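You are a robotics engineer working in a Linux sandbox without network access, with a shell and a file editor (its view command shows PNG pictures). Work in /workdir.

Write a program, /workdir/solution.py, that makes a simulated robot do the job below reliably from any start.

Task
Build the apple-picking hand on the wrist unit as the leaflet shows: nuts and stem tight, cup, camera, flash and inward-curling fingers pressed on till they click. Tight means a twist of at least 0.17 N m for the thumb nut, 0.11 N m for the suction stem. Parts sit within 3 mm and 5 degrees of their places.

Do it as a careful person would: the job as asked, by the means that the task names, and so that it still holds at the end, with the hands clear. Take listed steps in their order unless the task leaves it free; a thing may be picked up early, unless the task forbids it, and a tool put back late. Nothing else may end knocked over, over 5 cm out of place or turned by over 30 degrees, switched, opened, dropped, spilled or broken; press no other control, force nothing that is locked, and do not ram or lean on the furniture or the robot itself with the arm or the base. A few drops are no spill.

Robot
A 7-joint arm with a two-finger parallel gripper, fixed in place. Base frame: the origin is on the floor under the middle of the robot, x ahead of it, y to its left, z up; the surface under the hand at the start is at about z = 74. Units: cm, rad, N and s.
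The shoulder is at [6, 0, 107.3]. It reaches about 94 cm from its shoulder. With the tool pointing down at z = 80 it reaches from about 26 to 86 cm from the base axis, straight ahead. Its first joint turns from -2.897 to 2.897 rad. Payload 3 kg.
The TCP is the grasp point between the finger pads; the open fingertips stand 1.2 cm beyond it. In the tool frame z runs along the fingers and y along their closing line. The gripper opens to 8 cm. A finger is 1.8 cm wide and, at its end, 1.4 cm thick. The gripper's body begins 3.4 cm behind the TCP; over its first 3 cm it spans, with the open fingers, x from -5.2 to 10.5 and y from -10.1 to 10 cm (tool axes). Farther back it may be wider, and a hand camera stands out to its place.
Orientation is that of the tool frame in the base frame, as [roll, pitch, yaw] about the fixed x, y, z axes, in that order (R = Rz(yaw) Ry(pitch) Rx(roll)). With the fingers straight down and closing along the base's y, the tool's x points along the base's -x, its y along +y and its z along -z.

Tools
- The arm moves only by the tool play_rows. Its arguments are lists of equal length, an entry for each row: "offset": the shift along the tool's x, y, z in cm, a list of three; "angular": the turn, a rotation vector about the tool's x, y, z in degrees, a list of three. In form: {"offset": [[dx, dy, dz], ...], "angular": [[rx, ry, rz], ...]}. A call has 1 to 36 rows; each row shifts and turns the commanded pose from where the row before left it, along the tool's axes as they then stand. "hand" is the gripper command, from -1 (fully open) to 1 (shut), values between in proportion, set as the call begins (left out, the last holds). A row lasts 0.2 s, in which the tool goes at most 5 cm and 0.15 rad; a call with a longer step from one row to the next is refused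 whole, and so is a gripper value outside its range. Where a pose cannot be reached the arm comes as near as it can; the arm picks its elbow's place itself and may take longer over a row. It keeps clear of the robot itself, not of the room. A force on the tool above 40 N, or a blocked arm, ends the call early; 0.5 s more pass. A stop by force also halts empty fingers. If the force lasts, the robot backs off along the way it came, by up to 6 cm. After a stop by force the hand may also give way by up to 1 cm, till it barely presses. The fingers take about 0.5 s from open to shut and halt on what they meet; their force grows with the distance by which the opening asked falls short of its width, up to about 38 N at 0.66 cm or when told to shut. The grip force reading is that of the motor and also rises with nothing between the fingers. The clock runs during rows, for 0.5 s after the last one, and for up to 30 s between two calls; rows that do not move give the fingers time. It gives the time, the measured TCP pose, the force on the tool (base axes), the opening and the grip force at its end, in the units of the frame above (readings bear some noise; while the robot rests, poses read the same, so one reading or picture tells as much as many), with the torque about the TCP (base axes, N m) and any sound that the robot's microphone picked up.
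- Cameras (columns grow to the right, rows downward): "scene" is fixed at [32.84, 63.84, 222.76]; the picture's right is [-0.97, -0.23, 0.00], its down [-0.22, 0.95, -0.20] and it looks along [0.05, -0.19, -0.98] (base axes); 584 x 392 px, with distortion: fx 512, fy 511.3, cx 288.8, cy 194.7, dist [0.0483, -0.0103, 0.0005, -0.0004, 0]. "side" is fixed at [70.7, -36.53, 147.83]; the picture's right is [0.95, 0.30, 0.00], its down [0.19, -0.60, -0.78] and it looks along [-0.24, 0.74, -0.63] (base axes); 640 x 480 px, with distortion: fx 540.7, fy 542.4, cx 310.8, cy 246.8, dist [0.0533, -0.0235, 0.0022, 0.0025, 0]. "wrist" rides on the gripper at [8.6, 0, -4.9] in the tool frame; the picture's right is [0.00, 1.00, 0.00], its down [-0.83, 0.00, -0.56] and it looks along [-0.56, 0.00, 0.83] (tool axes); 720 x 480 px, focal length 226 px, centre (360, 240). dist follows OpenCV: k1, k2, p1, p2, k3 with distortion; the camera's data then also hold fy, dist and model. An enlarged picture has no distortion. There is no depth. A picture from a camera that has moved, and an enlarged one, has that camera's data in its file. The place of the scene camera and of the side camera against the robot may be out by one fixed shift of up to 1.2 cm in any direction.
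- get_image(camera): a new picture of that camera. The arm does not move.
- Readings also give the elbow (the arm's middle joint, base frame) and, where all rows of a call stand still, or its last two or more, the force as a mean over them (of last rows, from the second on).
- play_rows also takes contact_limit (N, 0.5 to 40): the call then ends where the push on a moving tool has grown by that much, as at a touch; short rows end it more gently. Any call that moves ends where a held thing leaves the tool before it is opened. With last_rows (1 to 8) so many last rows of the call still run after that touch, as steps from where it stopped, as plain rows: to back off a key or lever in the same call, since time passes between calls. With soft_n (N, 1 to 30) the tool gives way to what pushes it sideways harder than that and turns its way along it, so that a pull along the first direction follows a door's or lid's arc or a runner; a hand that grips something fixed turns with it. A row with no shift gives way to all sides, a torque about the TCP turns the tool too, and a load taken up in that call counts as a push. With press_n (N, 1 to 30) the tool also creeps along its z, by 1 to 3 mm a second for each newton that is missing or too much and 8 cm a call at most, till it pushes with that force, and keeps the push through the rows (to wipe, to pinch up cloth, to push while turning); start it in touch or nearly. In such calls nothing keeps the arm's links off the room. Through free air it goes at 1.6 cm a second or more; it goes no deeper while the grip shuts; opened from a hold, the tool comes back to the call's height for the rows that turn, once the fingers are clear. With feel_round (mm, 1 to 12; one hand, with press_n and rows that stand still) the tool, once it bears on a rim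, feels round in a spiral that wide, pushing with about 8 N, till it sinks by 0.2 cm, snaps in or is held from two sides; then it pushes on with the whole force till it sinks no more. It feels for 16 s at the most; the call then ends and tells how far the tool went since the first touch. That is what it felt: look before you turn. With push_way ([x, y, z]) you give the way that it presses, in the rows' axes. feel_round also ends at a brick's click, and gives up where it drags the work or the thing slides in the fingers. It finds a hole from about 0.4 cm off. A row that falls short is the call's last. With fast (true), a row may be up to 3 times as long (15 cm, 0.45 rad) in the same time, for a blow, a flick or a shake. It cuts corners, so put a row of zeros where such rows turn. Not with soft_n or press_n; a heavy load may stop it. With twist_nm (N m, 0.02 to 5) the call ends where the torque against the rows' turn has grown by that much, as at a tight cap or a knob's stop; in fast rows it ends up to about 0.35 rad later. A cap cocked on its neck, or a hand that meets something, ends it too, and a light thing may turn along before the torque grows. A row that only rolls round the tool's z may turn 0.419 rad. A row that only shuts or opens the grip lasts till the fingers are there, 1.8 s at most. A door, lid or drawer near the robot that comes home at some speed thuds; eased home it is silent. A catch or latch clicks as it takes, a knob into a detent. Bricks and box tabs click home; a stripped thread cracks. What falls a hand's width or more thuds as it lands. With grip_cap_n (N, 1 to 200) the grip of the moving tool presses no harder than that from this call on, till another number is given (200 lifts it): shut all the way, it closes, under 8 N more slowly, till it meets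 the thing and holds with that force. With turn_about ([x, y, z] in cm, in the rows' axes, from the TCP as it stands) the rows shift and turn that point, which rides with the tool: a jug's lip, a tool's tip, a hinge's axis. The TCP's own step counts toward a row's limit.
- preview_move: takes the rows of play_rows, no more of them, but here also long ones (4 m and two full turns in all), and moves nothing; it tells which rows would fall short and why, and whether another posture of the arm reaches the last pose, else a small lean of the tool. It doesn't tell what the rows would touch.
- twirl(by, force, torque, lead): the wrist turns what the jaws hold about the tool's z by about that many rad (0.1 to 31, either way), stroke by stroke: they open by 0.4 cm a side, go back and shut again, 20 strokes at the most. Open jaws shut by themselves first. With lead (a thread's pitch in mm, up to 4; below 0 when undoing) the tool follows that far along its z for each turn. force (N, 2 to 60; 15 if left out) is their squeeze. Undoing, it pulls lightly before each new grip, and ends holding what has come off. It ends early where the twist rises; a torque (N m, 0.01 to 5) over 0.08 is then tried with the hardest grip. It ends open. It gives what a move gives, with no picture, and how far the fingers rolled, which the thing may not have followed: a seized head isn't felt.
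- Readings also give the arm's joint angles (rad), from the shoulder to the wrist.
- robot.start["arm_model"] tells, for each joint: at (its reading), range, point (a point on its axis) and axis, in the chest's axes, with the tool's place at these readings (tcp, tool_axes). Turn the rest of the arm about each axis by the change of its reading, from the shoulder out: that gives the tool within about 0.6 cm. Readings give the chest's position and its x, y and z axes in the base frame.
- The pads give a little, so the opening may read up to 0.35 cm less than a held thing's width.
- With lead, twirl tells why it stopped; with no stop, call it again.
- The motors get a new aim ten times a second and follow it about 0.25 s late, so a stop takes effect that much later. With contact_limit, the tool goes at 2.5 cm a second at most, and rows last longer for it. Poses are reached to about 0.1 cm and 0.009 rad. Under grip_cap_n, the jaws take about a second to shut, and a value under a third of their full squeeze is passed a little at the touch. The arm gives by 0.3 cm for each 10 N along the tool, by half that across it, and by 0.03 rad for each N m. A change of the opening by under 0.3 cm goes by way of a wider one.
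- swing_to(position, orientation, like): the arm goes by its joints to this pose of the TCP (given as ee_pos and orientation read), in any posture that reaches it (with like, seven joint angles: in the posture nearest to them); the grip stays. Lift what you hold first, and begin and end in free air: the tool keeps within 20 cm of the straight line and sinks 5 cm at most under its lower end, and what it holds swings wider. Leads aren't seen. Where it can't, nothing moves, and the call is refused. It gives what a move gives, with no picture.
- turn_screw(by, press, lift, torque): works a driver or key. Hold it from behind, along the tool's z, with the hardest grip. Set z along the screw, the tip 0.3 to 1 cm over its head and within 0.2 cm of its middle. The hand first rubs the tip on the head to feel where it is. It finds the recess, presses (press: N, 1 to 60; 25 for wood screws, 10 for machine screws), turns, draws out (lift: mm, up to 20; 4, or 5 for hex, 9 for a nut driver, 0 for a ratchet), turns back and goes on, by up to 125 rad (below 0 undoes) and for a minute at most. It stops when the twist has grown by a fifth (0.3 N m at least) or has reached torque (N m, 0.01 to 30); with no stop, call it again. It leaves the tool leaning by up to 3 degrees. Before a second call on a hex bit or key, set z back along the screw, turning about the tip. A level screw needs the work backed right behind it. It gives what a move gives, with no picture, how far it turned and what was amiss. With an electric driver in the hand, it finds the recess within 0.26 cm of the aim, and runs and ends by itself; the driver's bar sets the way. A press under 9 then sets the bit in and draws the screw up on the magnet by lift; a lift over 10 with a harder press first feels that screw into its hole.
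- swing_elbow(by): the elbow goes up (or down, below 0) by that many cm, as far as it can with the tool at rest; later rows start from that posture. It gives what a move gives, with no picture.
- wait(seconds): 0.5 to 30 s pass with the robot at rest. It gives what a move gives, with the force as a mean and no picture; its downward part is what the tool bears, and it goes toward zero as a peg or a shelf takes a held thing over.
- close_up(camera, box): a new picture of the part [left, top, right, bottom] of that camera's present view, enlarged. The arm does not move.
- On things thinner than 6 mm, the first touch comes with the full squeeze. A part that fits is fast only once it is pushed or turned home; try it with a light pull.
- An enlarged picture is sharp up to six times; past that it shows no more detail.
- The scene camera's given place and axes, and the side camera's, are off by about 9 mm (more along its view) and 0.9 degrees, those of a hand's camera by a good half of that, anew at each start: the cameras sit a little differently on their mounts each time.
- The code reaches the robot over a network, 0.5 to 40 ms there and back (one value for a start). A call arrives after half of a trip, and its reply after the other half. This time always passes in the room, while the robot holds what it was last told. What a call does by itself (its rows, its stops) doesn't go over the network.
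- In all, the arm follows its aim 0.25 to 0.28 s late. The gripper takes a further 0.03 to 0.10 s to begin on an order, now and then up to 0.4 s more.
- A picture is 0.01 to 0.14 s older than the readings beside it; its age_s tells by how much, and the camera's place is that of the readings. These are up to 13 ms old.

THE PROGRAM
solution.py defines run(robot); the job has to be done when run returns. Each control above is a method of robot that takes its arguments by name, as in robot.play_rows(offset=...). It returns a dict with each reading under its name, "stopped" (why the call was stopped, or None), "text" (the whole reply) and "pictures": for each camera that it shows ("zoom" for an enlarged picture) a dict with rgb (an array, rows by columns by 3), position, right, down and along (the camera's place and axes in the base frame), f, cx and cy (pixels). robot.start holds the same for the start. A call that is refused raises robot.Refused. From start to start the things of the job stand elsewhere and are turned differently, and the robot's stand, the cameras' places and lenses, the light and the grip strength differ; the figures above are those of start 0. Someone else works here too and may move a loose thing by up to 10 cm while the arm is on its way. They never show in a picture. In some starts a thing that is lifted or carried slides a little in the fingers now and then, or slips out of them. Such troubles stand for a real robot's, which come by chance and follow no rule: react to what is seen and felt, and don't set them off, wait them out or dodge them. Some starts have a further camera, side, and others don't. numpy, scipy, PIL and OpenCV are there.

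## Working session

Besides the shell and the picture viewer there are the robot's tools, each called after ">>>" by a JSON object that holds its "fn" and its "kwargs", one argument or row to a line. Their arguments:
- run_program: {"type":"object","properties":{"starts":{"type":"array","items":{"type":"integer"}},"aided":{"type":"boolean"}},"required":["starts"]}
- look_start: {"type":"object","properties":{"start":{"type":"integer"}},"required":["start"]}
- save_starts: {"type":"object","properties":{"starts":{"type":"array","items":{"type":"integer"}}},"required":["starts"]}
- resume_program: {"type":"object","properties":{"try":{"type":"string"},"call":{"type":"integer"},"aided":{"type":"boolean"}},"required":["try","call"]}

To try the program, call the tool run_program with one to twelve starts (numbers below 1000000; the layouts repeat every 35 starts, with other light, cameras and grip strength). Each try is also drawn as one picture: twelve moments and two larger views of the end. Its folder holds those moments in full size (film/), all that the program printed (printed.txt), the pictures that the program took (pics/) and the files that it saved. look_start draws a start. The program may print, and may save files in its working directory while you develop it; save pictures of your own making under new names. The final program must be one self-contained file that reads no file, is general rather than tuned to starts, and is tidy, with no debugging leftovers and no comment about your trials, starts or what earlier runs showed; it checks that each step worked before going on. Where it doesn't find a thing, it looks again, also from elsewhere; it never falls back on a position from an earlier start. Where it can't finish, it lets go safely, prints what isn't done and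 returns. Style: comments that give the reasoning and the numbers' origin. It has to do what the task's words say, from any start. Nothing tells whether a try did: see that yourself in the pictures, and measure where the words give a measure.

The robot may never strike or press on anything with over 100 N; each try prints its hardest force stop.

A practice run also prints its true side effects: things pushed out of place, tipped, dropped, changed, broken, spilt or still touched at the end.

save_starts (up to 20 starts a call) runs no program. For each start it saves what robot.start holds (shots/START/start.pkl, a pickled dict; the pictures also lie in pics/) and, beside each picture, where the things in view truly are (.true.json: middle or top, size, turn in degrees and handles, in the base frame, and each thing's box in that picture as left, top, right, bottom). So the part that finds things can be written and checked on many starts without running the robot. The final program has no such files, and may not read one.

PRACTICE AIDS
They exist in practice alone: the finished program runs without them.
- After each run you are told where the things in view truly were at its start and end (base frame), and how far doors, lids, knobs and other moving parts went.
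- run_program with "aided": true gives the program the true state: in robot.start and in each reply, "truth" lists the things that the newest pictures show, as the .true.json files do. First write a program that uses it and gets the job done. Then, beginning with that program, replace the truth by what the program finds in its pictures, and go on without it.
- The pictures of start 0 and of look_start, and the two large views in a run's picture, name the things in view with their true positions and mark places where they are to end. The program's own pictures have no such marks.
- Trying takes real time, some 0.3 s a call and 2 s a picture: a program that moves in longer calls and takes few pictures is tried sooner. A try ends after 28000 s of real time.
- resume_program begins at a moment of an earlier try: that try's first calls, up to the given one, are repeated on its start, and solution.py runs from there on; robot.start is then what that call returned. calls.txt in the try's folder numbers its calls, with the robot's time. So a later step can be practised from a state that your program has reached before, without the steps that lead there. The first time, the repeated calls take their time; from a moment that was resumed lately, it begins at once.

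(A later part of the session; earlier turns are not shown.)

```bash
cd /workdir; cat dev/src/f_plan.py
```

```text
# ---------------------------------------------------------------- planning

# The arm errs by 0.1 cm and the seeing by less; the body and the leaflet are modelled more roughly.
HAND_MARGINS, LEAFLET_MARGIN = np.repeat((0.18, 0.5), 4), 0.8   # for the jaws' and the body's solids
PAD = (0.9, -0.65, 1.2)                                         # half width; from, to along the tool's z
LOWEST = np.concatenate(jaw_corners(2.0) + hand_corners())      # one of these comes nearest to the table
STEEPEST = 62 * DEG                                             # the tool's lean; more lays the wrist on the table
TALLEST = 11.0                                                  # a standing finger


@dataclass(eq=False)
class Seat:
    """A part's place on the unit.

    guide:  the height at which it meets what leads it there.
    aside:  from how far out it is brought in, to clear a neighbour.
    early:  how far over its place it is let go, or stops on its thread.
    click:  whether it is pressed on.
    torque: for a screwed part, the least twist that counts as tight; grip is the TCP's height on it.
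    """
    kind: Kind
    pose: np.ndarray
    guide: float
    aside: float = 0.0
    early: float = 0.0
    click: bool = False
    torque: float = 0.0
    grip: float = 0.0


@functools.cache
def seats():
    """The leaflet's steps 2 to 9, in the unit's frame."""
    def out(radius, bearing, z):
        return pose(radius * heading(bearing) + z * Z, yaw=bearing)

    # The gear slides its last 4 mm by itself, since the jaws can't follow between the channels.
    # A knuckle that came down on the gear's teeth would swivel between the pads.
    # The screwed parts are gripped so high that the turning jaws pass over their neighbours.
    return ([Seat(GEAR, out(0, 0, DISC_TOP), 10.8, early=0.4)]
            + [Seat(KNUCKLE, out(3.8, a, DISC_TOP), 6.75, aside=0.9) for a in CHANNELS]
            + [Seat(COVER, out(0, STUDS[0], 7.45), 10.8)]
            + [Seat(NUT, out(STUD_CIRCLE, a, 8.03), 9.45, early=0.6, torque=0.17, grip=2.85) for a in STUDS]
            + [Seat(STEM, out(0, 0, 9.65), 10.8, early=0.4, torque=0.11, grip=2.3),
               Seat(CUP, out(0, 0, 11.84), 12.8, click=True),
               Seat(CAMERA, out(-PEG_OUT, 0, BRACKET_TOP), 5.8, click=True),
               Seat(FLASH, out(PEG_OUT, 0, BRACKET_TOP), 5.8, click=True)]
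            + [Seat(FINGER, out(4.6, a, 8.2), 9.6, click=True) for a in CHANNELS])


@dataclass(eq=False)
class Grasp:
    pose: np.ndarray        # of the tool, in the part's frame
    width: float
    cost: float = 0.0
    rough: bool = False     # whether the part may turn as the jaws close


def tools_round(kind, middle, line, way, pitches, backs):
    """Tool poses at a point of a part, pitched from a way about the closing line and drawn back.

    Each comes with the part's surface between the pads, in the tool's frame.
    """
    surface = np.r_[kind.shape.edge, kind.shape.face]
    for pitch, back in itertools.product(np.radians(pitches), backs):
        z = rot(pitch * line) @ way
        T = pose(middle - back * z, np.c_[np.cross(line, z), line, z])
        p = apply(inv(T), surface)
        yield T, back, p[(np.abs(p[:, 0]) < PAD[0]) & (p[:, 2] > PAD[1]) & (p[:, 2] < PAD[2])]


@functools.cache
def grasps(kind):
    """All grasps at a kind's holds: from every side round the closing line, at several depths."""
    found = []
    for middle, line, width, cost in kind.holds:
        for y in (line, -line)[:2 if kind.fold else 1]:
            for T, back, p in tools_round(kind, middle, y, unit(y[2] * y - Z), range(0, 360, 15), np.arange(6) * 0.3):
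                touched = [p[side * p[:, 1] > width / 2 - 0.07] for side in (1, -1)]
                if min(map(len, touched)) < 3 or np.abs(p[:, 1]).max() > width / 2 + 0.2:
                    continue
                # A firm grasp touches along some length, and not just with the pads' very ends.
                span = min(norm(np.ptp(t[:, ::2], axis=0)) for t in touched)
                depth = min(PAD[2] - t[:, 2].min() for t in touched)
                if span > 0.55 and depth > 0.4:
                    weak = 1.5 * max(0, 1.2 - span) + 2 * max(0, 1.1 - depth)
                    found.append(Grasp(T, width, cost + 0.3 * back + weak))
    return found


def rough_grasps(thing):
    """Grasps with level jaws from all round, that take a part however it lies.

    They are the worse the less the pads meet it face to face, and the less they reach over it.
    A long part swivels into line with the pads, and would slide out if taken aslant near an end.
    """
    kind, found, down = thing.kind, [], -thing.pose[2, :3]
    first = unit(np.cross(down, np.eye(3)[np.argmin(np.abs(down))]))            # square to one of its sides
    lines = [rot(a * DEG * down) @ first for a in range(0, 360, 15)]
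    middles = [hold[0] for hold in kind.holds] if kind.shape.radius > 4 else [kind.shape.centre]
    pitches = (0, 12, -12, 24, -24, 38, -38, 55, -55)
    for middle, y in itertools.product(np.unique(middles, axis=0), lines):
        for T, _, p in tools_round(kind, middle, y, down, pitches, (0.3, 0.8, 1.3, 1.8)):
            if len(p) > 20:
                low, high = p[:, 1].min(), p[:, 1].max()
                a, b = p[p[:, 1] < low + 0.15], p[p[:, 1] > high - 0.15]
                askew = norm((a.mean(0) - b.mean(0))[::2]) / (high - low)
                breadth = min(np.ptp(touched @ T[:3, :3].T @ np.cross(y, down)) for touched in (a, b))
                depth = PAD[2] - max(a[:, 2].min(), b[:, 2].min())
                risk = high - low + norm(np.cross(middle - kind.shape.centre, down))
                if askew < 0.8 and depth > 0.4 and 0.8 < risk < 7:
                    cost = 3 * askew + 2.5 / max(breadth, 0.3) + 3 * max(0, 1.1 - depth) + 0.5 * risk
                    found.append(Grasp(T @ pose((low + high) / 2 * Y), high - low, cost, rough=True))
    return found


def tips(kind, rest, line):
    """The poses, tipped about a line, in which a part may be let go and will drop into that rest.

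    Its weight must still be rising 10 degrees farther on.  Each pose is given in the
    frame of the resting part, with a cost that grows with the angle and the fall.
    """
    found = [(pose(), 0.0)]
    for step in (10 * DEG, -10 * DEG):
        poses = [kind.set_down(rest[:3, :3] @ rot(k * step * line)) for k in range(9)]
        heights = [apply(T, kind.shape.centre)[2] for T in poses]
        for k in itertools.takewhile(lambda k: heights[k - 1] < heights[k] < heights[k + 1], range(1, 8)):
            found.append((inv(poses[0]) @ poses[k], 0.7 * k + 2 * (heights[k] - heights[0])))
    return found


@functools.cache
def hand_skin(opening):
    return Shape([(corners, ANY) for corners in jaw_corners(opening) + hand_corners()], step=0.5).skin


@functools.lru_cache(2000)
def swept_hand(narrowest, widest, sweep):
    """The space that the hand takes with its jaws between two openings, moving by sweep in its own axes."""
    solids = [np.r_[a, b] for a, b in zip(jaw_corners(narrowest), jaw_corners(widest))] + hand_corners()
    return Solids([np.r_[corners, corners + sweep] for corners in solids])


def legs(way):
    """Start and run of each leg of a way out, which leads through its offsets and then straight up."""
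    corners = [np.zeros(3), *way, way[-1] + 15 * Z]
    return [(a, b - a) for a, b in zip(corners, corners[1:])]


def link_balls(T, posture):
    """Balls (middles, radii) that cover the wrist and the forearm, whose end bulges 13 cm to the left."""
    ends = [apply(T, -15 * Z), posture.hub, apply(T, -26 * Z), (posture.hub + posture.wrist) / 2]
    forearm = [posture.wrist + (posture.elbow - posture.wrist) * t for t in (0, 0.15, 0.3, 0.45, 0.6)]
    bulge = [middle + 7.5 * posture.zero[:, 1] for middle in forearm[:3]]
    return np.array(ends + forearm + bulge), np.array([5.5, 6, 6, 6.5] + [7.5] * 5 + [6] * 3)


def lean_of(tools):
    """How far tool poses are from pointing straight down."""
    return np.arccos(np.clip(-tools[..., 2, 2], -1, 1))


def lean_cost(lean):
    return 3 * lean + 0.7 * (lean > 0.1)


class Obstacles:
    """The skins of some things near a place, and the table."""

    def __init__(self, things, near, table=-np.inf):
        points = np.concatenate([np.c_[thing.skin, np.full(len(thing.skin), LEAFLET_MARGIN * (thing.kind is LEAFLET))]
                                 for thing in things] + [np.zeros((0, 4))])
        close = norm((points[:, :3] - near)[:, :2]) < 24
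        self.points, self.margins = points[close, :3], points[close, 3]
        self.coarse = points[thinned(points[:, :3], 2.0), :3]
        self.table = table

    def _gap(self, solids, T, margins=0.0, enough=-np.inf):
        """The least distance of the points from those solids.  A sample is tried first for one under enough."""
        lowest = apply(T, solids.corners)[:, 2].min()
        for stride in (23, 1):
            i = stride * np.flatnonzero(self.points[::stride, 2] > lowest - 1)
            p = apply(inv(T), self.points[i])
            near = ((p > solids.corners.min(0) - 1.5) & (p < solids.corners.max(0) + 1.5)).all(1)
            gap = (solids.distances(p[near]) - margins - self.margins[i[near], None]).min(initial=1.0)
            if gap < enough:
                break
        return gap

    def hand_gap(self, T, narrowest, widest, way):
        """The room that is left round the hand on that way out, beyond its margins."""
        hand = swept_hand(narrowest, widest, (0, 0, 0))
        gap = min(apply(T, hull.points)[:, 2].min() - self.table - margin
                  for hull, margin in zip(hand.hulls, HAND_MARGINS))
        for start, run in legs(way):
            if gap > 0:
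                hand = swept_hand(narrowest, widest, tuple(np.round(run @ T[:3, :3], 1)))
                gap = min(gap, self._gap(hand, shifted(T, start), HAND_MARGINS, enough=0))
        return gap

    def lets_out(self, thing, way):
        """Whether a part gets out that way, coming no nearer to anything than it is."""
        shape, T = thing.kind.shape, thing.pose
        least = min(0.15, self._gap(shape, T) - 0.08)
        if least < -0.35 and thing.upright:     # a peg sticks in it, and that leads straight up
            return len(way) == 1
        return all(self._gap(Solids([np.r_[hull.points, hull.points + run @ T[:3, :3]] for hull in shape.hulls]),
                             shifted(T, start)) > least for start, run in legs(way))

    def links_clear(self, T, posture):
        middles, radii = link_balls(T, posture)
        high = self.coarse[self.coarse[:, 2] > (middles[:, 2] - radii).min() - 1]
        return (middles[:, 2] - radii > self.table + 0.5).all() and (norm(high[:, None] - middles) > radii + 1).all()

    def hides(self, point, eye):
        to_eye, p = eye - point, self.points - point
        share = np.clip(p @ to_eye / (to_eye @ to_eye), 0, 1)
        return (norm(p - share[:, None] * to_eye) < 0.4).any()


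@dataclass
class End:
    """The hand at one end of a transfer, the part in it and at rest, and the open and laden hand's ways out."""
    pose: np.ndarray
    part: np.ndarray
    opening: float
    way_open: list
    way_laden: list
    cost: float
    rest: np.ndarray = None


@dataclass
class Transfer:
    thing: Thing
    grasp: Grasp
    pick: End
    put: End
    seat: Seat = None       # None where the part is only set down elsewhere


@dataclass
class Drag:
    """The shut jaws, in that pose, bear on a part's top and draw it along the run."""
    thing: Thing
    pose: np.ndarray
    run: np.ndarray


@dataclass
class Site:
    """Where a part is picked or put: its poses that serve alike, what is round it, its own ways out.

    The hand may lean up to lean there.  On the table the part may be let go a little tipped.
    """
    kind: Kind
    poses: np.ndarray
    around: Obstacles
    ways: list
    lean: float
    picking: bool
    tipping: bool = False
    known_tips: dict = field(default_factory=dict)

    def stances(self, grasp):
        """For each pose and tip that the lean allows: the cost, the part at rest and the part in the hand."""
        line = tuple(grasp.pose[:3, 1])
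        if line not in self.known_tips:
            self.known_tips[line] = tips(self.kind, self.poses[0], np.array(line)) if self.tipping else [(pose(), 0)]
        found = []
        for tip, cost in self.known_tips[line]:
            parts = self.poses @ tip
            leans = lean_of(parts @ grasp.pose)
            found += [(cost + lean_cost(leans[k]), self.poses[k], parts[k]) for k in np.flatnonzero(leans < self.lean)]
        return found


class Planner:
    """Chooses grasps and ways that keep the hand, the wrist and the part off everything else."""

    def __init__(self, scene, arm):
        self.scene, self.arm = scene, arm
        self.shunned = []   # tool poses that have gone wrong

    def _end(self, site, part, T, grasp):
        """The hand at T on the part in that pose, if there is room for it."""
        around, back = site.around, -T[:3, 2]
        ways = [[4 * Z]] if back[2] > 0.99 else [[4 * back], [4 * Z], [4 * unit(back * (1, 1, 0))]]
        laden = next((way for way in site.ways if around.hand_gap(T, grasp.width, grasp.width, way) > 0), None)
        if laden is None or not around.links_clear(T, self.arm.posture(T[:3, 3], T[:3, 2])):
            return None
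        thing = Thing(site.kind, part)
        itself = Obstacles([thing], thing.place)
        cost = (len(laden) > 1) + (site.picking and around.hides(thing.middle, apply(T, (8.6, 0, -9))))
        best = None
        for spare, way in itertools.product((1.6, 0.8), ways):
            opening = min(grasp.width + spare, 8.0)
            gap = around.hand_gap(T, opening, opening, way)
            end = End(T, part, opening, way, laden, cost + 3 * max(0, 0.4 - gap) + 0.5 * (site.picking and spare < 1))
            if gap > 0 and (not best or end.cost < best.cost - 0.1) and itself.hand_gap(T, opening, opening, way) > 0:
                best = end
        return best

    def _best_end(self, site, grasp, bound):
        """The cheapest end for a grasp at a site, if one is cheaper than the bound."""
        options = []
        for cost, rest, part in site.stances(grasp):
            T = part @ grasp.pose
            if cost < bound and (LOWEST @ T[2, :3]).min() + T[2, 3] > self.scene.table:
                failures = sum(d < 1.5 and a < 0.5 for d, a in (apart(T, bad) for bad in self.shunned))
                options.append((cost + self.arm.strain(T) + (0, 3, np.inf)[min(failures, 2)], rest, part))
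        best = None
        for cost, rest, part in sorted(options, key=lambda option: option[0]):
            if cost > bound - 0.3 * bool(best):
                break
            end = self._end(site, part, part @ grasp.pose, grasp)
            if end and cost + end.cost < bound:
                best, end.cost, end.rest = end, cost + end.cost, rest
                bound = end.cost
        return best

    def transfer(self, thing, goals, seat=None, lean=STEEPEST, ignoring=(), held=None, rough=False):
        """The cheapest way to bring a thing to one of those poses, or None.  Held is a grasp in use."""
        scene, kind, up = self.scene, thing.kind, [4 * Z]
        goal, at_pick = Thing(kind, goals[0]), scene.besides(thing, *ignoring)
        at_put = at_pick if seat else scene.besides(thing)
        # On the unit the part is meant to touch what is built; only loose things hinder it there.
        if not Obstacles([t for t in at_put if t.loose or not seat], goal.place).lets_out(goal, up):
            return None
        put_site = Site(kind, goals, Obstacles(at_put, goal.place, scene.table), [up], lean, False, not (seat or rough))
        pick_site = Site(kind, thing.pose @ kind.twins()[:1 if rough else None],
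                         Obstacles(at_pick, thing.place, scene.table), [up], STEEPEST, True)
        if not held and not pick_site.around.lets_out(thing, up):   # first out sideways from under a bracket
            outward = bearing_of(thing.place - scene.unit.place)
            slides = [[0.3 * Z, 0.3 * Z + 4 * heading(outward + a * DEG)] for a in (0, 30, -30, 60, -60, 90, -90)]
            pick_site.ways = [way for way in slides if pick_site.around.lets_out(thing, way)][:3]

        ranked = []
        for grasp in [held] if held else rough_grasps(thing) if rough else grasps(kind):
            least_pick = 0 if held else min((cost for cost, *_ in pick_site.stances(grasp)), default=np.inf)
            least_put = min((cost for cost, *_ in put_site.stances(grasp)), default=np.inf)
            ranked.append((grasp.cost + least_pick + least_put, least_put, grasp))
        best, bound, patience = None, 35.0, 8
        for least, least_put, grasp in sorted(ranked, key=lambda entry: entry[0]):
            patience -= bool(best)
            if least > bound - 0.3 or patience < 0:
                break
            pick = None if held else self._best_end(pick_site, grasp, bound - grasp.cost - least_put)
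            spent = grasp.cost + (pick.cost if pick else 0)
            put = (held or pick) and self._best_end(put_site, grasp, bound - spent)
            if put:
                best, bound = Transfer(thing, grasp, pick, put, seat), spent + put.cost
        return best

    def _comfort(self, thing, spots):
        """How far spots are from other things and from the table's edge, less what they lack of easy reach."""
        points = np.concatenate([other.skin[::8, :2] for other in self.scene.besides(thing)])
        room = np.minimum([norm(points - spot[:2]).min(initial=20) for spot in spots], 1.5 * self.scene.inland(spots))
        return room - 2 * np.maximum(0, np.abs(norm((spots - self.arm.shoulder)[:, :2]) - 55) - 15)

    def free_spots(self, thing):
        """A few spots of bare table, as roomy and as near to this thing as may be; new ones if its own has failed."""
        spots = grid(self.scene.unit.place, 55, 2.0)
        spots = spots[(self.scene.inland(spots) > 8) & (norm(spots - thing.place) > 12 * (thing.parked > 1))]
        worth = self._comfort(thing, spots) - 0.1 * norm(spots - thing.place)
        chosen = []
        for _ in range(3):
            chosen.append(spots[np.argmax(worth)])
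            worth[norm(spots - chosen[-1]) < 10] = -np.inf
        return chosen

    def _has_room(self, T, around, opening):
        """Whether the hand takes that pose with ease and gets out of it upward."""
        return (self.arm.strain(T) < 2.5 and around.links_clear(T, self.arm.posture(T[:3, 3], T[:3, 2]))
                and around.hand_gap(T, opening, opening, [Z]) > 0)

    def parking(self, thing, rests, **terms):
        """A transfer that sets a thing down on a free spot, in the first of those attitudes that can be had.

        A part is stood up by a hand that leans over its top end, camera first; a lying one is pointed to suit.
        """
        for rest, spot in itertools.product(rests, self.free_spots(thing)):
            goals = pose(spot) @ yaws(24) @ thing.kind.set_down(rest[:3, :3])
            if abs(rest[2, 2]) < 0.8:
                around = Obstacles(self.scene.besides(thing), spot)
                tops = [spot + Z + thing.kind.shape.radius * T[:3, 2] * (1, 1, 0) for T in goals]
                goals = goals[[self._has_room(pointing_down(top, bearing_of(top - spot), -30 * DEG), around, 4.0)
                               for top in tops]]
            plan = len(goals) and self.transfer(thing, goals, **terms)
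            if plan:
                return plan
        return None

    def drag(self, thing):
        """A way to draw a part that the jaws can't get round toward more room or easier reach; or None."""
        scene, skin = self.scene, thing.skin
        around = Obstacles(scene.besides(thing), thing.place, scene.table)
        top = skin[np.argmax(skin[:, 2] - 0.7 * norm((skin - skin.mean(0))[:, :2]))]
        runs = 6 * yaws(16)[:, :3, 0]
        runs = [run for run in runs[np.argsort(-self._comfort(thing, top + runs))[:7]]
                if around.lets_out(thing, [0.3 * Z, 0.3 * Z + run])]
        for pitch, run, bearing in itertools.product((0, 20, -20, 40, -40), runs[:3], range(0, 360, 15)):
            T = pointing_down(top, bearing * DEG, pitch * DEG) @ pose((PAD[0] * np.sign(pitch), 0, -PAD[2]))
            if self._has_room(T, around, 0) and all(around.hand_gap(at, 0, 0, [run]) > 0 for at in (T, shifted(T, Z))):
                return Drag(thing, T, run)
        return None

    def _hinders(self, other, plan):
        """Whether the hand or the part would meet that other thing in a transfer."""
        for end in (plan.pick, plan.put):
            alone, T = Obstacles([other], end.pose[:3, 3]), end.pose
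            if not (alone.links_clear(T, self.arm.posture(T[:3, 3], T[:3, 2]))
                    and alone.hand_gap(T, end.opening, end.opening, end.way_open) > 0
                    and alone.hand_gap(T, plan.grasp.width, plan.grasp.width, end.way_laden) > 0
                    and alone.lets_out(Thing(plan.thing.kind, end.part), end.way_laden)):
                return True
        return False

    def _first_of(self, attempts, waiting):
        """The first attempt's transfer that can be had; or one that takes away a loose part which bars it."""
        loose = [thing for thing in self.scene.besides(*waiting) if thing.loose and thing.parked < 2]
        for attempt in attempts:
            plan = attempt(ignoring=())
            bold = attempt(ignoring=loose) if plan is None and loose and len(waiting) < 3 else None
            if bold:                            # it may do to take away the tall ones
                bold = attempt(ignoring=[thing for thing in loose if thing.kind is FINGER]) or bold
                for thing in loose:
                    if plan is None and self._hinders(thing, bold):
                        plan = self._clearing(thing, waiting)
            if plan:
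                return plan
        return None

    def _clearing(self, thing, waiting):
        return self._first_of([functools.partial(self.parking, thing, [pose()] + thing.sides()),
                               functools.partial(self.parking, thing, [thing.pose], rough=True)], waiting + [thing])

    def next_move(self, thing, seat, target):
        """The next move toward seating that thing: the seating itself, or a move that prepares it."""
        if seat.torque:                         # the hand must be free to turn all round the thread
            tools = [pointing_down(apply(target, seat.grip * Z), a) for a in np.arange(24) * TURN / 24]
            for other in self.scene.besides(thing):
                alone = Obstacles([other], target[:3, 3])
                if other.loose and min(alone.hand_gap(T, 2.0, 4.0, [Z]) for T in tools) < 0:
                    return self._clearing(other, [thing])
        seating = functools.partial(self.transfer, thing, shifted(target, seat.early * Z) @ thing.kind.twins(), seat)
        parking = functools.partial(self.parking, thing)
        # A part that can't go on as it is gripped is stood up on a free spot first.  One that can't
        # be stood up from where it is, is laid on its side there, or at least brought there somehow.
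        attempts = [functools.partial(seating, 32 * DEG),
                    functools.partial(parking, [] if thing.parked and thing.upright else [pose()]),
                    seating,
                    functools.partial(parking, thing.sides()),
                    functools.partial(parking, [] if thing.parked else [thing.pose], rough=True)]
        return self._first_of(attempts, [thing]) or (None if thing.parked else self.drag(thing))

    def safe_heights(self, path, opening, held=None, in_hand=None):
        """For each pose of a path, a height of the TCP at which all passes 1.5 cm over everything.

        The arm rounds off corners over about a row, so each height holds for two poses either side.
        """
        scene, cell, half = self.scene, 0.5, 200
        origin = scene.unit.place[:2] - half * cell

        def cells(points):
            return tuple(np.clip((points[:, :2] - origin) / cell, 0, 2 * half - 1).astype(int).T)

        # The floor of this map lies over any part, since one may have been moved unseen,
        # and a part that is lost may have come to stand on any other.
        tops = np.full((2 * half, 2 * half), scene.table + TALLEST, np.float32)
        lost = max([kind.shape.corners[:, 2].max() for kind in scene.missing() if kind in PARTS], default=0)
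        for thing in scene.besides(held):
            np.maximum.at(tops, cells(thing.skin), thing.skin[:, 2] + lost * (thing.kind in PARTS))
        tops = cv2.dilate(tops, cv2.getStructuringElement(cv2.MORPH_ELLIPSE, (11, 11))) + 1.5
        carried = np.r_[hand_skin(round(opening * 2) / 2), apply(in_hand, held.kind.shape.skin) if held else [Z]]
        underside = np.r_[lathe((0.9, -0.45), (0.5, -0.9), n=12), [-Z]]
        heights = []
        for T in path:
            middles, radii = link_balls(T, self.arm.posture(T[:3, 3], T[:3, 2]))
            points = np.r_[apply(T, carried), (middles[:, None] + radii[:, None, None] * underside).reshape(-1, 3)]
            heights.append(T[2, 3] + (tops[cells(points)] - points[:, 2]).max())
        return np.array([max(heights[max(0, k - 2):k + 3]) for k in range(len(heights))])
```

```bash
cd /workdir; cat dev/src/g_job.py | head -420
```

```text
# ---------------------------------------------------------------- the job

TABLE_GUESS = 74.0      # from the robot's description; the survey measures the true height
TOUCH = 5               # N; the least push that stands clear of the force sensor's noise while moving
EMPTY = 0.4             # jaws that are shut further hold nothing; the thinnest hold is 1 cm
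HOME = 0.25             # how far over its place a part may seem to be; the task allows 0.3 cm
SPARE_TWIST = 0.04      # N m beyond the least; three times the error of a mean of three or four readings
PITCH = 0.1             # of the threads: a nut sinks 0.6 cm in about 35 rad


class Job:
    """Surveys the table and builds the parts in, one after the other."""

    def __init__(self, robot):
        self.arm = Arm(robot)
        self.scene = self.planner = None
        self.held = self.in_hand = None         # the thing in the jaws, and its pose in the tool frame
        self.first_sight = None                 # the jaws' width then, its likeness, and the seeing's error
        self.placed = None                      # the transfer whose part is on the unit but not yet secured
        self.catches_before = 0                 # how many were shut when that part came
        self.doubts = []                        # what could not be made sure of
        self.built = {}                         # the thing in each seat that is done

    # -- getting about

    def must(self, ran, doing):
        if not ran:
            raise Trouble(f'stopped while {doing}: {self.arm.stopped}')

    def travel(self, goal, opening=None):
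        """Takes the hand up, over everything, and to the goal or as near above it as is safe."""
        arm = self.arm
        path = arm.swing(goal)
        heights = self.planner.safe_heights(path, max(arm.width, opening or 0), self.held, self.in_hand)
        heights[[0, -1]] = np.maximum(heights[[0, -1]], (arm.aim[2, 3], goal[2, 3]))
        heights = np.minimum(np.maximum.accumulate(heights), np.maximum.accumulate(heights[::-1])[::-1])
        path = [shifted(T, (height - T[2, 3]) * Z) for T, height in zip(path, heights)]
        if heights[0] > arm.aim[2, 3] + 0.3:
            self.must(arm.move(shifted(arm.aim, (heights[0] - arm.aim[2, 3]) * Z), step=2.5), 'rising')
        arm.straighten()
        rows = arm.paced(path[1:])
        self.must(arm.play(rows + rows[-1:], opening), 'travelling')

    def feel_along(self, poses, doing):
        """Goes through those poses slowly, and stops at any touch."""
        for T in poses:
            self.must(self.arm.move(T, contact_limit=TOUCH), doing)

    def look_from(self, point, bearing, out=11, up=36, pitch=20 * DEG):
        """Takes the camera that far out from a point toward a bearing, and that far above it."""
        T = pointing_down((0, 0, 0), bearing, pitch)
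        eye = point + out * heading(bearing) + up * Z
        try:
            self.travel(self.arm.eased(shifted(T, eye - (T @ CAMERA_ON_TOOL)[:3, 3])), 8.0)
        except Trouble:
            if self.arm.stopped != SHORT:       # a look from where it got to does as well
                raise

    # -- finding things

    def overviews(self):
        """The first picture, and then, as far as they are asked for, others from high over the table."""
        arm = self.arm
        ahead = bearing_of(arm.at[:3, 3] - arm.shoulder)
        yield arm.view(arm.robot.start['pictures']['wrist'], np.r_[arm.at[:2, 3], TABLE_GUESS])
        for turn, out in ((0, 55), (35, 58), (0, 68), (-35, 58)):
            bearing = ahead + turn * DEG
            below = np.r_[arm.shoulder[:2], TABLE_GUESS] + out * heading(bearing)
            arm.move(shifted(arm.aim, max(0, below[2] + 40 - arm.aim[2, 3]) * Z))
            arm.play(arm.paced(arm.swing(pointing_down(below + 40 * Z, bearing + np.pi, 15 * DEG))), 8.0)
            yield arm.look(below + lathe((60, 0)))

    def tour(self):
        """Pictures of the whole table from its front and its back, and of the unit from each station.

        The low stations hold the tool at another angle, which tells the table's height
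        from the camera's place on the hand.
        """
        scene, arm = self.scene, self.arm
        tiles, close, wide = [], [], []
        for side in (-1, 1):
            bearing = bearing_of(scene.unit.pose[:3, 1] * side)
            for x, low in ((28, False), (-6, False), (-40, False), (0, True))[::-side]:
                x += 12 * (side > 0 and not low)
                self.look_from(scene.at(x, 0), bearing, **dict(out=14, up=22, pitch=-20 * DEG) if low else {})
                reach = 20 if low else 29
                tiles.append(arm.look(apply(scene.unit.pose, box(x - reach, x + reach, -22, 22, 0, 0))))
                close.append(arm.look(scene.unit.corners, 0.5))
                if abs(x) < 10 and not low:
                    wide.append(arm.look(apply(scene.unit.pose, box(-40, 40, -22, 30, 0, 15))))
        return tiles, close, wide

    def survey(self):
        """Finds the unit, calibrates the camera on it, and then finds all else."""
        arm = self.arm
        for view in self.overviews():
            arm.lens.mount = pose()
            found = find_unit(view, arm.shoulder, TABLE_GUESS)
            if found:
                scene = self.scene = Scene(found)
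                self.planner = Planner(scene, arm)
                tiles, close, wide = self.tour()
                if scene.calibrate(close):
                    break
        else:
            raise Trouble('The wrist unit was not found.')
        scene.find_leaflet(tiles + wide)
        scene.trace_table(tiles + wide)
        for least in (SURE, LIKELY):
            scene.discover(tiles, scene.unit.place, 62, least)

    def seek(self, kind, near=None):
        """Looks for one more thing of that kind: round a place from three sides, then everywhere."""
        scene, arm = self.scene, self.arm
        if kind not in scene.missing():
            return True

        def found(views, middle, radius, levels):
            return any(thing.kind is kind for least in levels for thing in scene.discover(views, middle, radius, least))

        views = []
        if near is not None:
            near = np.r_[near[:2], scene.table]
            for turn in (np.pi / 2, np.pi, -np.pi / 2):
                self.look_from(near, bearing_of(near - arm.shoulder) + turn, out=10, up=28)
                views.append(arm.look(near + lathe((17, 0), (12, TALLEST))))
            if found(views, near, 17, (SURE, LIKELY)):
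                return True
        tiles, close, _ = self.tour()
        self.forget_moved(tiles)
        return (found(tiles, scene.unit.place, 62, (SURE, LIKELY))
                or scene.rummage(kind, close[1:-1], scene.unit.place, 16)
                or bool(views) and scene.rummage(kind, views, near, 17)
                or found(tiles, scene.unit.place, 62, (GONE + 0.05,)))

    def refit(self, thing, views):
        """Corrects a loose thing's pose by new pictures.  Tells whether it may still be where it was."""
        ways = LEVEL if thing.kind.fold or not thing.upright else SLIDE
        score, sights, T = best_fit(thing.kind, [thing.pose], views, self.scene.besides(thing), ways)
        if sights > 0.3 and score > GONE:
            thing.pose = T
        return sights <= 0.3 or score > GONE

    def forget_moved(self, views, near=None):
        """Drops the loose things that the pictures don't bear out from the scene, and returns them."""
        moved = []
        for thing in self.scene.things:
            if thing.loose and (near is None or norm((thing.place - near)[:2]) < 20):
                score, sights = likeness(thing, views, self.scene.besides(thing))
                if sights > 0.5 and score < LIKELY and not self.refit(thing, views):
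                    moved.append(thing)
        self.scene.things = self.scene.besides(*moved)
        return moved

    def lost(self, things, where=None):
        """Finds things again that are not where they were; what was planned with them is void."""
        self.scene.things = self.scene.besides(*things)
        for thing in things:
            self.seek(thing.kind, thing.place if where is None else where)
        raise Trouble(' and '.join(f'a {thing.kind.name}' for thing in things) + ' had to be found again')

    # -- taking

    def approach(self, plan):
        """Brings the open hand before the part, looking twice on the way.  Returns the grasp's pose."""
        arm, thing, end = self.arm, plan.thing, plan.pick
        planned = thing.pose
        self.travel(shifted(end.pose, end.way_open[-1]), end.opening)
        moved = self.forget_moved([arm.look(thing.place + lathe((16, 0), (10, TALLEST)))], thing.place)
        if moved:
            self.lost(moved)
        self.feel_along([shifted(end.pose, end.way_open[-1])], 'coming down')
        if not self.refit(thing, [arm.look(thing.corners, 1.0)]):
            self.lost([thing])
        T = thing.pose @ inv(planned) @ end.pose
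        shift, turn = apart(T, end.pose)
        if shift > 0.4 or turn > 5 * DEG:
            raise Trouble(f'the {thing.kind.name} has shifted')
        return T

    def grip(self, plan, T):
        """Goes in to T along the planned way and shuts the jaws on the part."""
        arm, end = self.arm, plan.pick
        if arm.home_in(T, contact_limit=TOUCH):
            if plan.grasp.rough:                # shut slowly, or the part is flung away as it swivels
                arm.rest(12, opening=0.0, grip_cap_n=4)
            arm.rest(4, opening=0.0, grip_cap_n=200)
            # The pads give by up to 0.35 cm; a part that is gripped askew reads wider.
            if (EMPTY if plan.grasp.rough else plan.grasp.width - 0.5) < arm.width < end.opening - 0.3:
                return
        self.planner.shunned.append(T)
        arm.rest(4, opening=end.opening)
        arm.move(shifted(arm.aim, end.way_open[-1]), contact_limit=2 * TOUCH)
        self.lost([plan.thing])

    def size_up(self, plan):
        """Sees how the part sits in the jaws, which have centred it and, unless it jams, turned it into line."""
        arm, thing = self.arm, plan.thing
        views, others = [arm.look(thing.corners, 1.5)], self.scene.besides(thing)
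        in_line = arm.at @ inv(plan.grasp.pose)
        starts = [shifted(in_line, (thing.pose - in_line)[2, 3] * Z), thing.pose]
        if plan.grasp.rough:
            middle = arm.at[:3, 3]
            starts = [pose(middle, yaw=turn * DEG) @ pose(-middle) @ starts[0]
                      for turn in sorted(range(-75, 76, 15), key=abs)]
        elif arm.width > plan.grasp.width + 0.05:
            starts.reverse()
        ways = FREE if not thing.upright else LEVEL if thing.kind.fold else SLIDE
        score, sights, T = best_fit(thing.kind, starts, views, others, ways, SURE + 0.1)
        seen = sights > 0.3 and score > GONE
        thing.pose = T if seen else starts[0]
        self.held, self.in_hand = thing, inv(arm.at) @ thing.pose
        score, _, T = best_fit(thing.kind, [thing.pose], views, others, self.slides())
        error = inv(arm.at) @ T @ inv(self.in_hand)
        self.first_sight = (arm.width, min(score, 0.8), error) if seen else (arm.width, 0.7, pose())

    def take(self, plan):
        """Picks the part up.  One that catches on something is put back."""
        arm = self.arm
        plan.thing.pose = plan.pick.part        # of the poses that look alike, the one that the plan counts with
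        self.grip(plan, self.approach(plan))
        self.size_up(plan)
        start = arm.aim
        try:
            self.feel_along([shifted(start, offset) for offset in plan.pick.way_laden], 'lifting')
        except Trouble:
            if arm.width > EMPTY:
                self.planner.shunned.append(start)
                arm.move(start, contact_limit=TOUCH)
                self.open_jaws(plan.pick)
                self.draw_back(plan.pick)
            raise

    # -- carrying

    def slides(self):
        """The ways in which the held part can move between the pads."""
        x, y, z = self.arm.at[:3, :3].T
        lever = self.held.middle - self.arm.at[:3, 3]
        ways = [np.r_[x, 0, 0, 0], np.r_[z, 0, 0, 0], np.r_[np.cross(y, lever), y]]
        return np.array(ways + [np.r_[0, 0, 0, self.held.pose[:3, 2]]] * (self.held.kind is COVER))

    def check_hold(self, plan):
        """Sees whether the part has slid in the fingers, and if so how it sits now.

        One picture misjudges distance and tilt a little.  So the pose is kept while the part
        shows in the same spot, and else corrected by the error that the first picture showed.
        """
        arm, thing = self.arm, self.held
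        if arm.width < EMPTY:
            raise Trouble(f'the {thing.kind.name} has fallen')
        thing.pose = arm.at @ self.in_hand
        width, first_score, error = self.first_sight
        if abs(arm.width - width) > 0.12:       # it was jammed askew, and has come into line
            return self.size_up(plan)
        views, others = [arm.look(thing.corners, 1.5)], self.scene.besides(thing)
        score, _, T = best_fit(thing.kind, [thing.pose], views, others, np.c_[arm.at[:3, :2].T, np.zeros((2, 3))])
        if score > first_score - 0.12 and apart(T, thing.pose)[0] < 0.1:
            return
        starts = [arm.at @ pose((x, 0, z), rot(pitch * Y)) @ error @ self.in_hand
                  for pitch, x, z in itertools.product((0, 0.2, -0.2, 0.5, -0.5), (0, 0.7, -0.7), (0, 0.7, -0.7))]
        score, _, T = best_fit(thing.kind, starts, views, others, self.slides(), first_score - 0.08)
        if score < GONE:
            raise Trouble(f'the {thing.kind.name} is not seen in the fingers')
        self.in_hand = inv(error) @ inv(arm.at) @ T
        thing.pose = arm.at @ self.in_hand

    def adapted(self, plan):
        """That plan, or a new one if the part sits otherwise in the fingers than it counts with."""
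        thing, seat, goal = plan.thing, plan.seat, plan.put.part
        shift, turn = apart(goal @ inv(self.in_hand), plan.put.pose)
        if shift < 0.3 and turn < 4 * DEG:
            return plan
        held = Grasp(inv(self.in_hand), plan.grasp.width, rough=plan.grasp.rough)
        fresh = (seat and self.planner.transfer(thing, goal @ thing.kind.twins(), seat, held=held)
                 or self.planner.parking(thing, [pose(), *thing.sides(), thing.pose], held=held))
        if not fresh and (seat or shift > 0.8 or turn > 10 * DEG):      # a free spot has that much to spare
            raise Trouble(f'the {thing.kind.name} sits badly in the fingers')
        return fresh or plan

    def carry(self, plan):
        """Brings the part over where it is to go.  Returns the plan, made anew if the part has slid."""
        arm, done = self.arm, None
        for _ in range(8):
            plan = self.adapted(plan)
            if plan is done:
                return plan
            goal, seat, done = plan.put.part, plan.seat, plan
            above = goal @ pose((seat.aside, 0, 0)) if seat else goal
            above = shifted(above, (self.scene.table + seat.guide - goal[2, 3] + 1.5 if seat else 2.0) * Z)
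            self.travel(above @ inv(self.in_hand))
            if not arm.move(above @ inv(self.in_hand), contact_limit=TOUCH):
                self.must(arm.move(shifted(arm.aim, 1.5 * Z)), 'carrying')
            self.check_hold(plan)
        raise Trouble(f'the {plan.thing.kind.name} keeps sliding in the fingers')

    def height_over(self, goal):
        return (self.arm.at @ self.in_hand)[2, 3] - goal[2, 3]

    def unload(self, below=0.0):
        """Aims the tool at where it is, so that it pushes on nothing, or so far below that it doesn't pull."""
        arm = self.arm
        arm.move(pose(arm.at[:3, 3] - below * Z, arm.aim[:3, :3]))

    def open_jaws(self, end, below=0.0):
        self.unload(below)
        self.held.pose = self.arm.at @ self.in_hand
        self.arm.rest(4, opening=end.opening)

    def draw_back(self, end):
        self.held, start = None, self.arm.aim
        self.feel_along([shifted(start, offset) for offset in end.way_open], 'drawing back')

    def park(self, plan):
        """Sets the part down on the table and sees that it stays as it was put."""
        arm, thing, goal = self.arm, plan.thing, plan.put.part
        if arm.home_in(shifted(goal, 0.6 * Z) @ inv(self.in_hand), contact_limit=TOUCH):
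            arm.move(shifted(arm.aim, -0.9 * Z), step=0.1, contact_limit=2.5)
        self.open_jaws(plan.put)
        self.draw_back(plan.put)
        thing.pose, thing.parked = plan.put.rest, thing.parked + 1
        if not self.refit(thing, [arm.look(thing.corners, 1.0)]):
            self.lost([thing])

    def drag(self, plan):
        """Draws a part out under a light fingertip; the pads hold it better than the table does."""
        arm, above = self.arm, shifted(plan.pose, Z)
        self.travel(shifted(above, plan.run), 0.0)
        self.feel_along([shifted(above, plan.run), above], 'reaching in')
        if not arm.move(shifted(above, -1.6 * Z), step=0.1, contact_limit=2):
            arm.move(shifted(arm.aim, plan.run), step=0.3, press_n=3, push_way=arm.downward())
        arm.move(shifted(above, plan.run), contact_limit=TOUCH)
        self.lost([plan.thing], plan.thing.middle + plan.run)

    def abandon(self):
        """Gets rid of whatever is in the jaws, gently and on a free spot, and finds it again."""
        arm, thing, scene = self.arm, self.held, self.scene
        back = thing.place - arm.at[:3, 3]      # a fall is noticed late, so it lies some way back
        where = arm.at[:3, 3] + unit(back) * min(norm(back) / 2, 10)
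        if arm.width > EMPTY:
            where = self.planner.free_spots(thing)[0]
            T = min(pose(where + Z) @ yaws(24) @ pose(R=arm.aim[:3, :3]), key=arm.strain)
            self.travel(T)
            arm.move(T, step=0.3, contact_limit=3)
            self.unload()
            arm.rest(4, opening=min(arm.width + 2, 8.0))
        self.held = None
        scene.things.remove(thing)
        self.seek(thing.kind, where)

    # -- building in

    @property
    def clicked(self):
        return self.arm.catches > self.catches_before

    def lower(self, seat, goal):
        """Leads the part down its guide; tells whether it got to where it rests, or is pressed from."""
        arm, foot = self.arm, self.in_hand[:3, 3]
        above = shifted(goal, (self.scene.table + seat.guide + 0.3 - goal[2, 3]) * Z) @ inv(self.in_hand)
        if not arm.home_in(above, foot, contact_limit=TOUCH):
            return False
        beyond = 0.3 if seat.click or seat.torque else 0.0 if seat.early else 0.15
        enough = 0.5 if seat.click else HOME    # whatever could catch a part lies higher than that
        for limit in (4, 8, 14, None, 8):
            if limit:
                arm.move(shifted(arm.aim, -(self.height_over(goal) + beyond) * Z), step=0.15, contact_limit=limit)
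            else:                               # it bears on the guide's rim
                arm.rest(10, press_n=8, feel_round=3, push_way=arm.downward())
            if arm.width < EMPTY or self.clicked or self.height_over(goal) < enough:
                return arm.width > EMPTY
            self.unload()                       # this also gives way to a chamfer's sideways push
        return False

    def press(self, end):
        """Presses ever harder till the part has clicked, and stays so when the jaws open; tells whether it does.

        A part that is held askew may jam, or be pried off again as the push ends.  Between
        the open jaws it rights itself, so it is gripped anew for each try.
        """
        arm = self.arm
        for force in (12, 20, 30, 30):
            if not self.clicked:
                arm.rest(5, press_n=force, push_way=arm.downward(GIVE))
            self.open_jaws(end, below=0.1)
            if self.clicked:
                return True
            arm.rest(4, opening=0.0)
            if arm.width < EMPTY:
                break
        return False

    def measure(self, thing, target, expected=0.0):
        """How far above its place a part sits, by new pictures; None if it isn't seen on its guide.

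        One picture may err by 0.3 cm, so anything unexpected is checked from other sides.  If the
        part then fits clearly better tilted, it is cocked, and its highest corner counts.
        """
        arm, others, views, heights = self.arm, self.scene.besides(thing), [], []
        corners = apply(target, thing.kind.shape.corners)
        for turn in (0, 2, -2):
            if turn:
                self.travel(arm.eased(pointing_down(arm.aim[:3, 3], bearing_of(arm.aim[:3, 0]) + turn)))
            views.append(arm.look(corners, 1.5))
            score, sights, T = best_fit(thing.kind, [shifted(target, z * Z) for z in (0, 0.6, 1.2)], views[-1:],
                                        others, RAISED, SURE + 0.15)
            # The error lies along the line of sight, and the guide keeps the part within 0.05 cm of its axis.
            off, ray = (T - target)[:3, 3], unit(apply(T, thing.kind.shape.middle) - views[-1].eye)
            off -= ray * (off[:2] @ ray[:2]) / (ray[:2] @ ray[:2] + (0.05 / 0.3) ** 2)
            if sights > 0.3 and score > GONE and norm(off[:2]) < 0.3 and off[2] > -0.4:
                heights.append(off[2])
                height = np.mean(heights)
                thing.pose = shifted(T, ray * ((target - T)[2, 3] + height * (height > HOME)) / ray[2])
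                if score > SURE and abs(height - expected) < HOME:
                    return height
        tilted = [target @ pose(0.5 * Z, rot(0.35 * axis)) for axis in (X, Y, -X, -Y)]
        score, _, T = best_fit(thing.kind, tilted, views, others, FREE)
        if score > max(LIKELY, likeness(thing, views, others)[0] + 0.1) and T[2, 2] < np.cos(5 * DEG):
            thing.pose = T
            return (thing.corners - corners)[:, 2].max()
```

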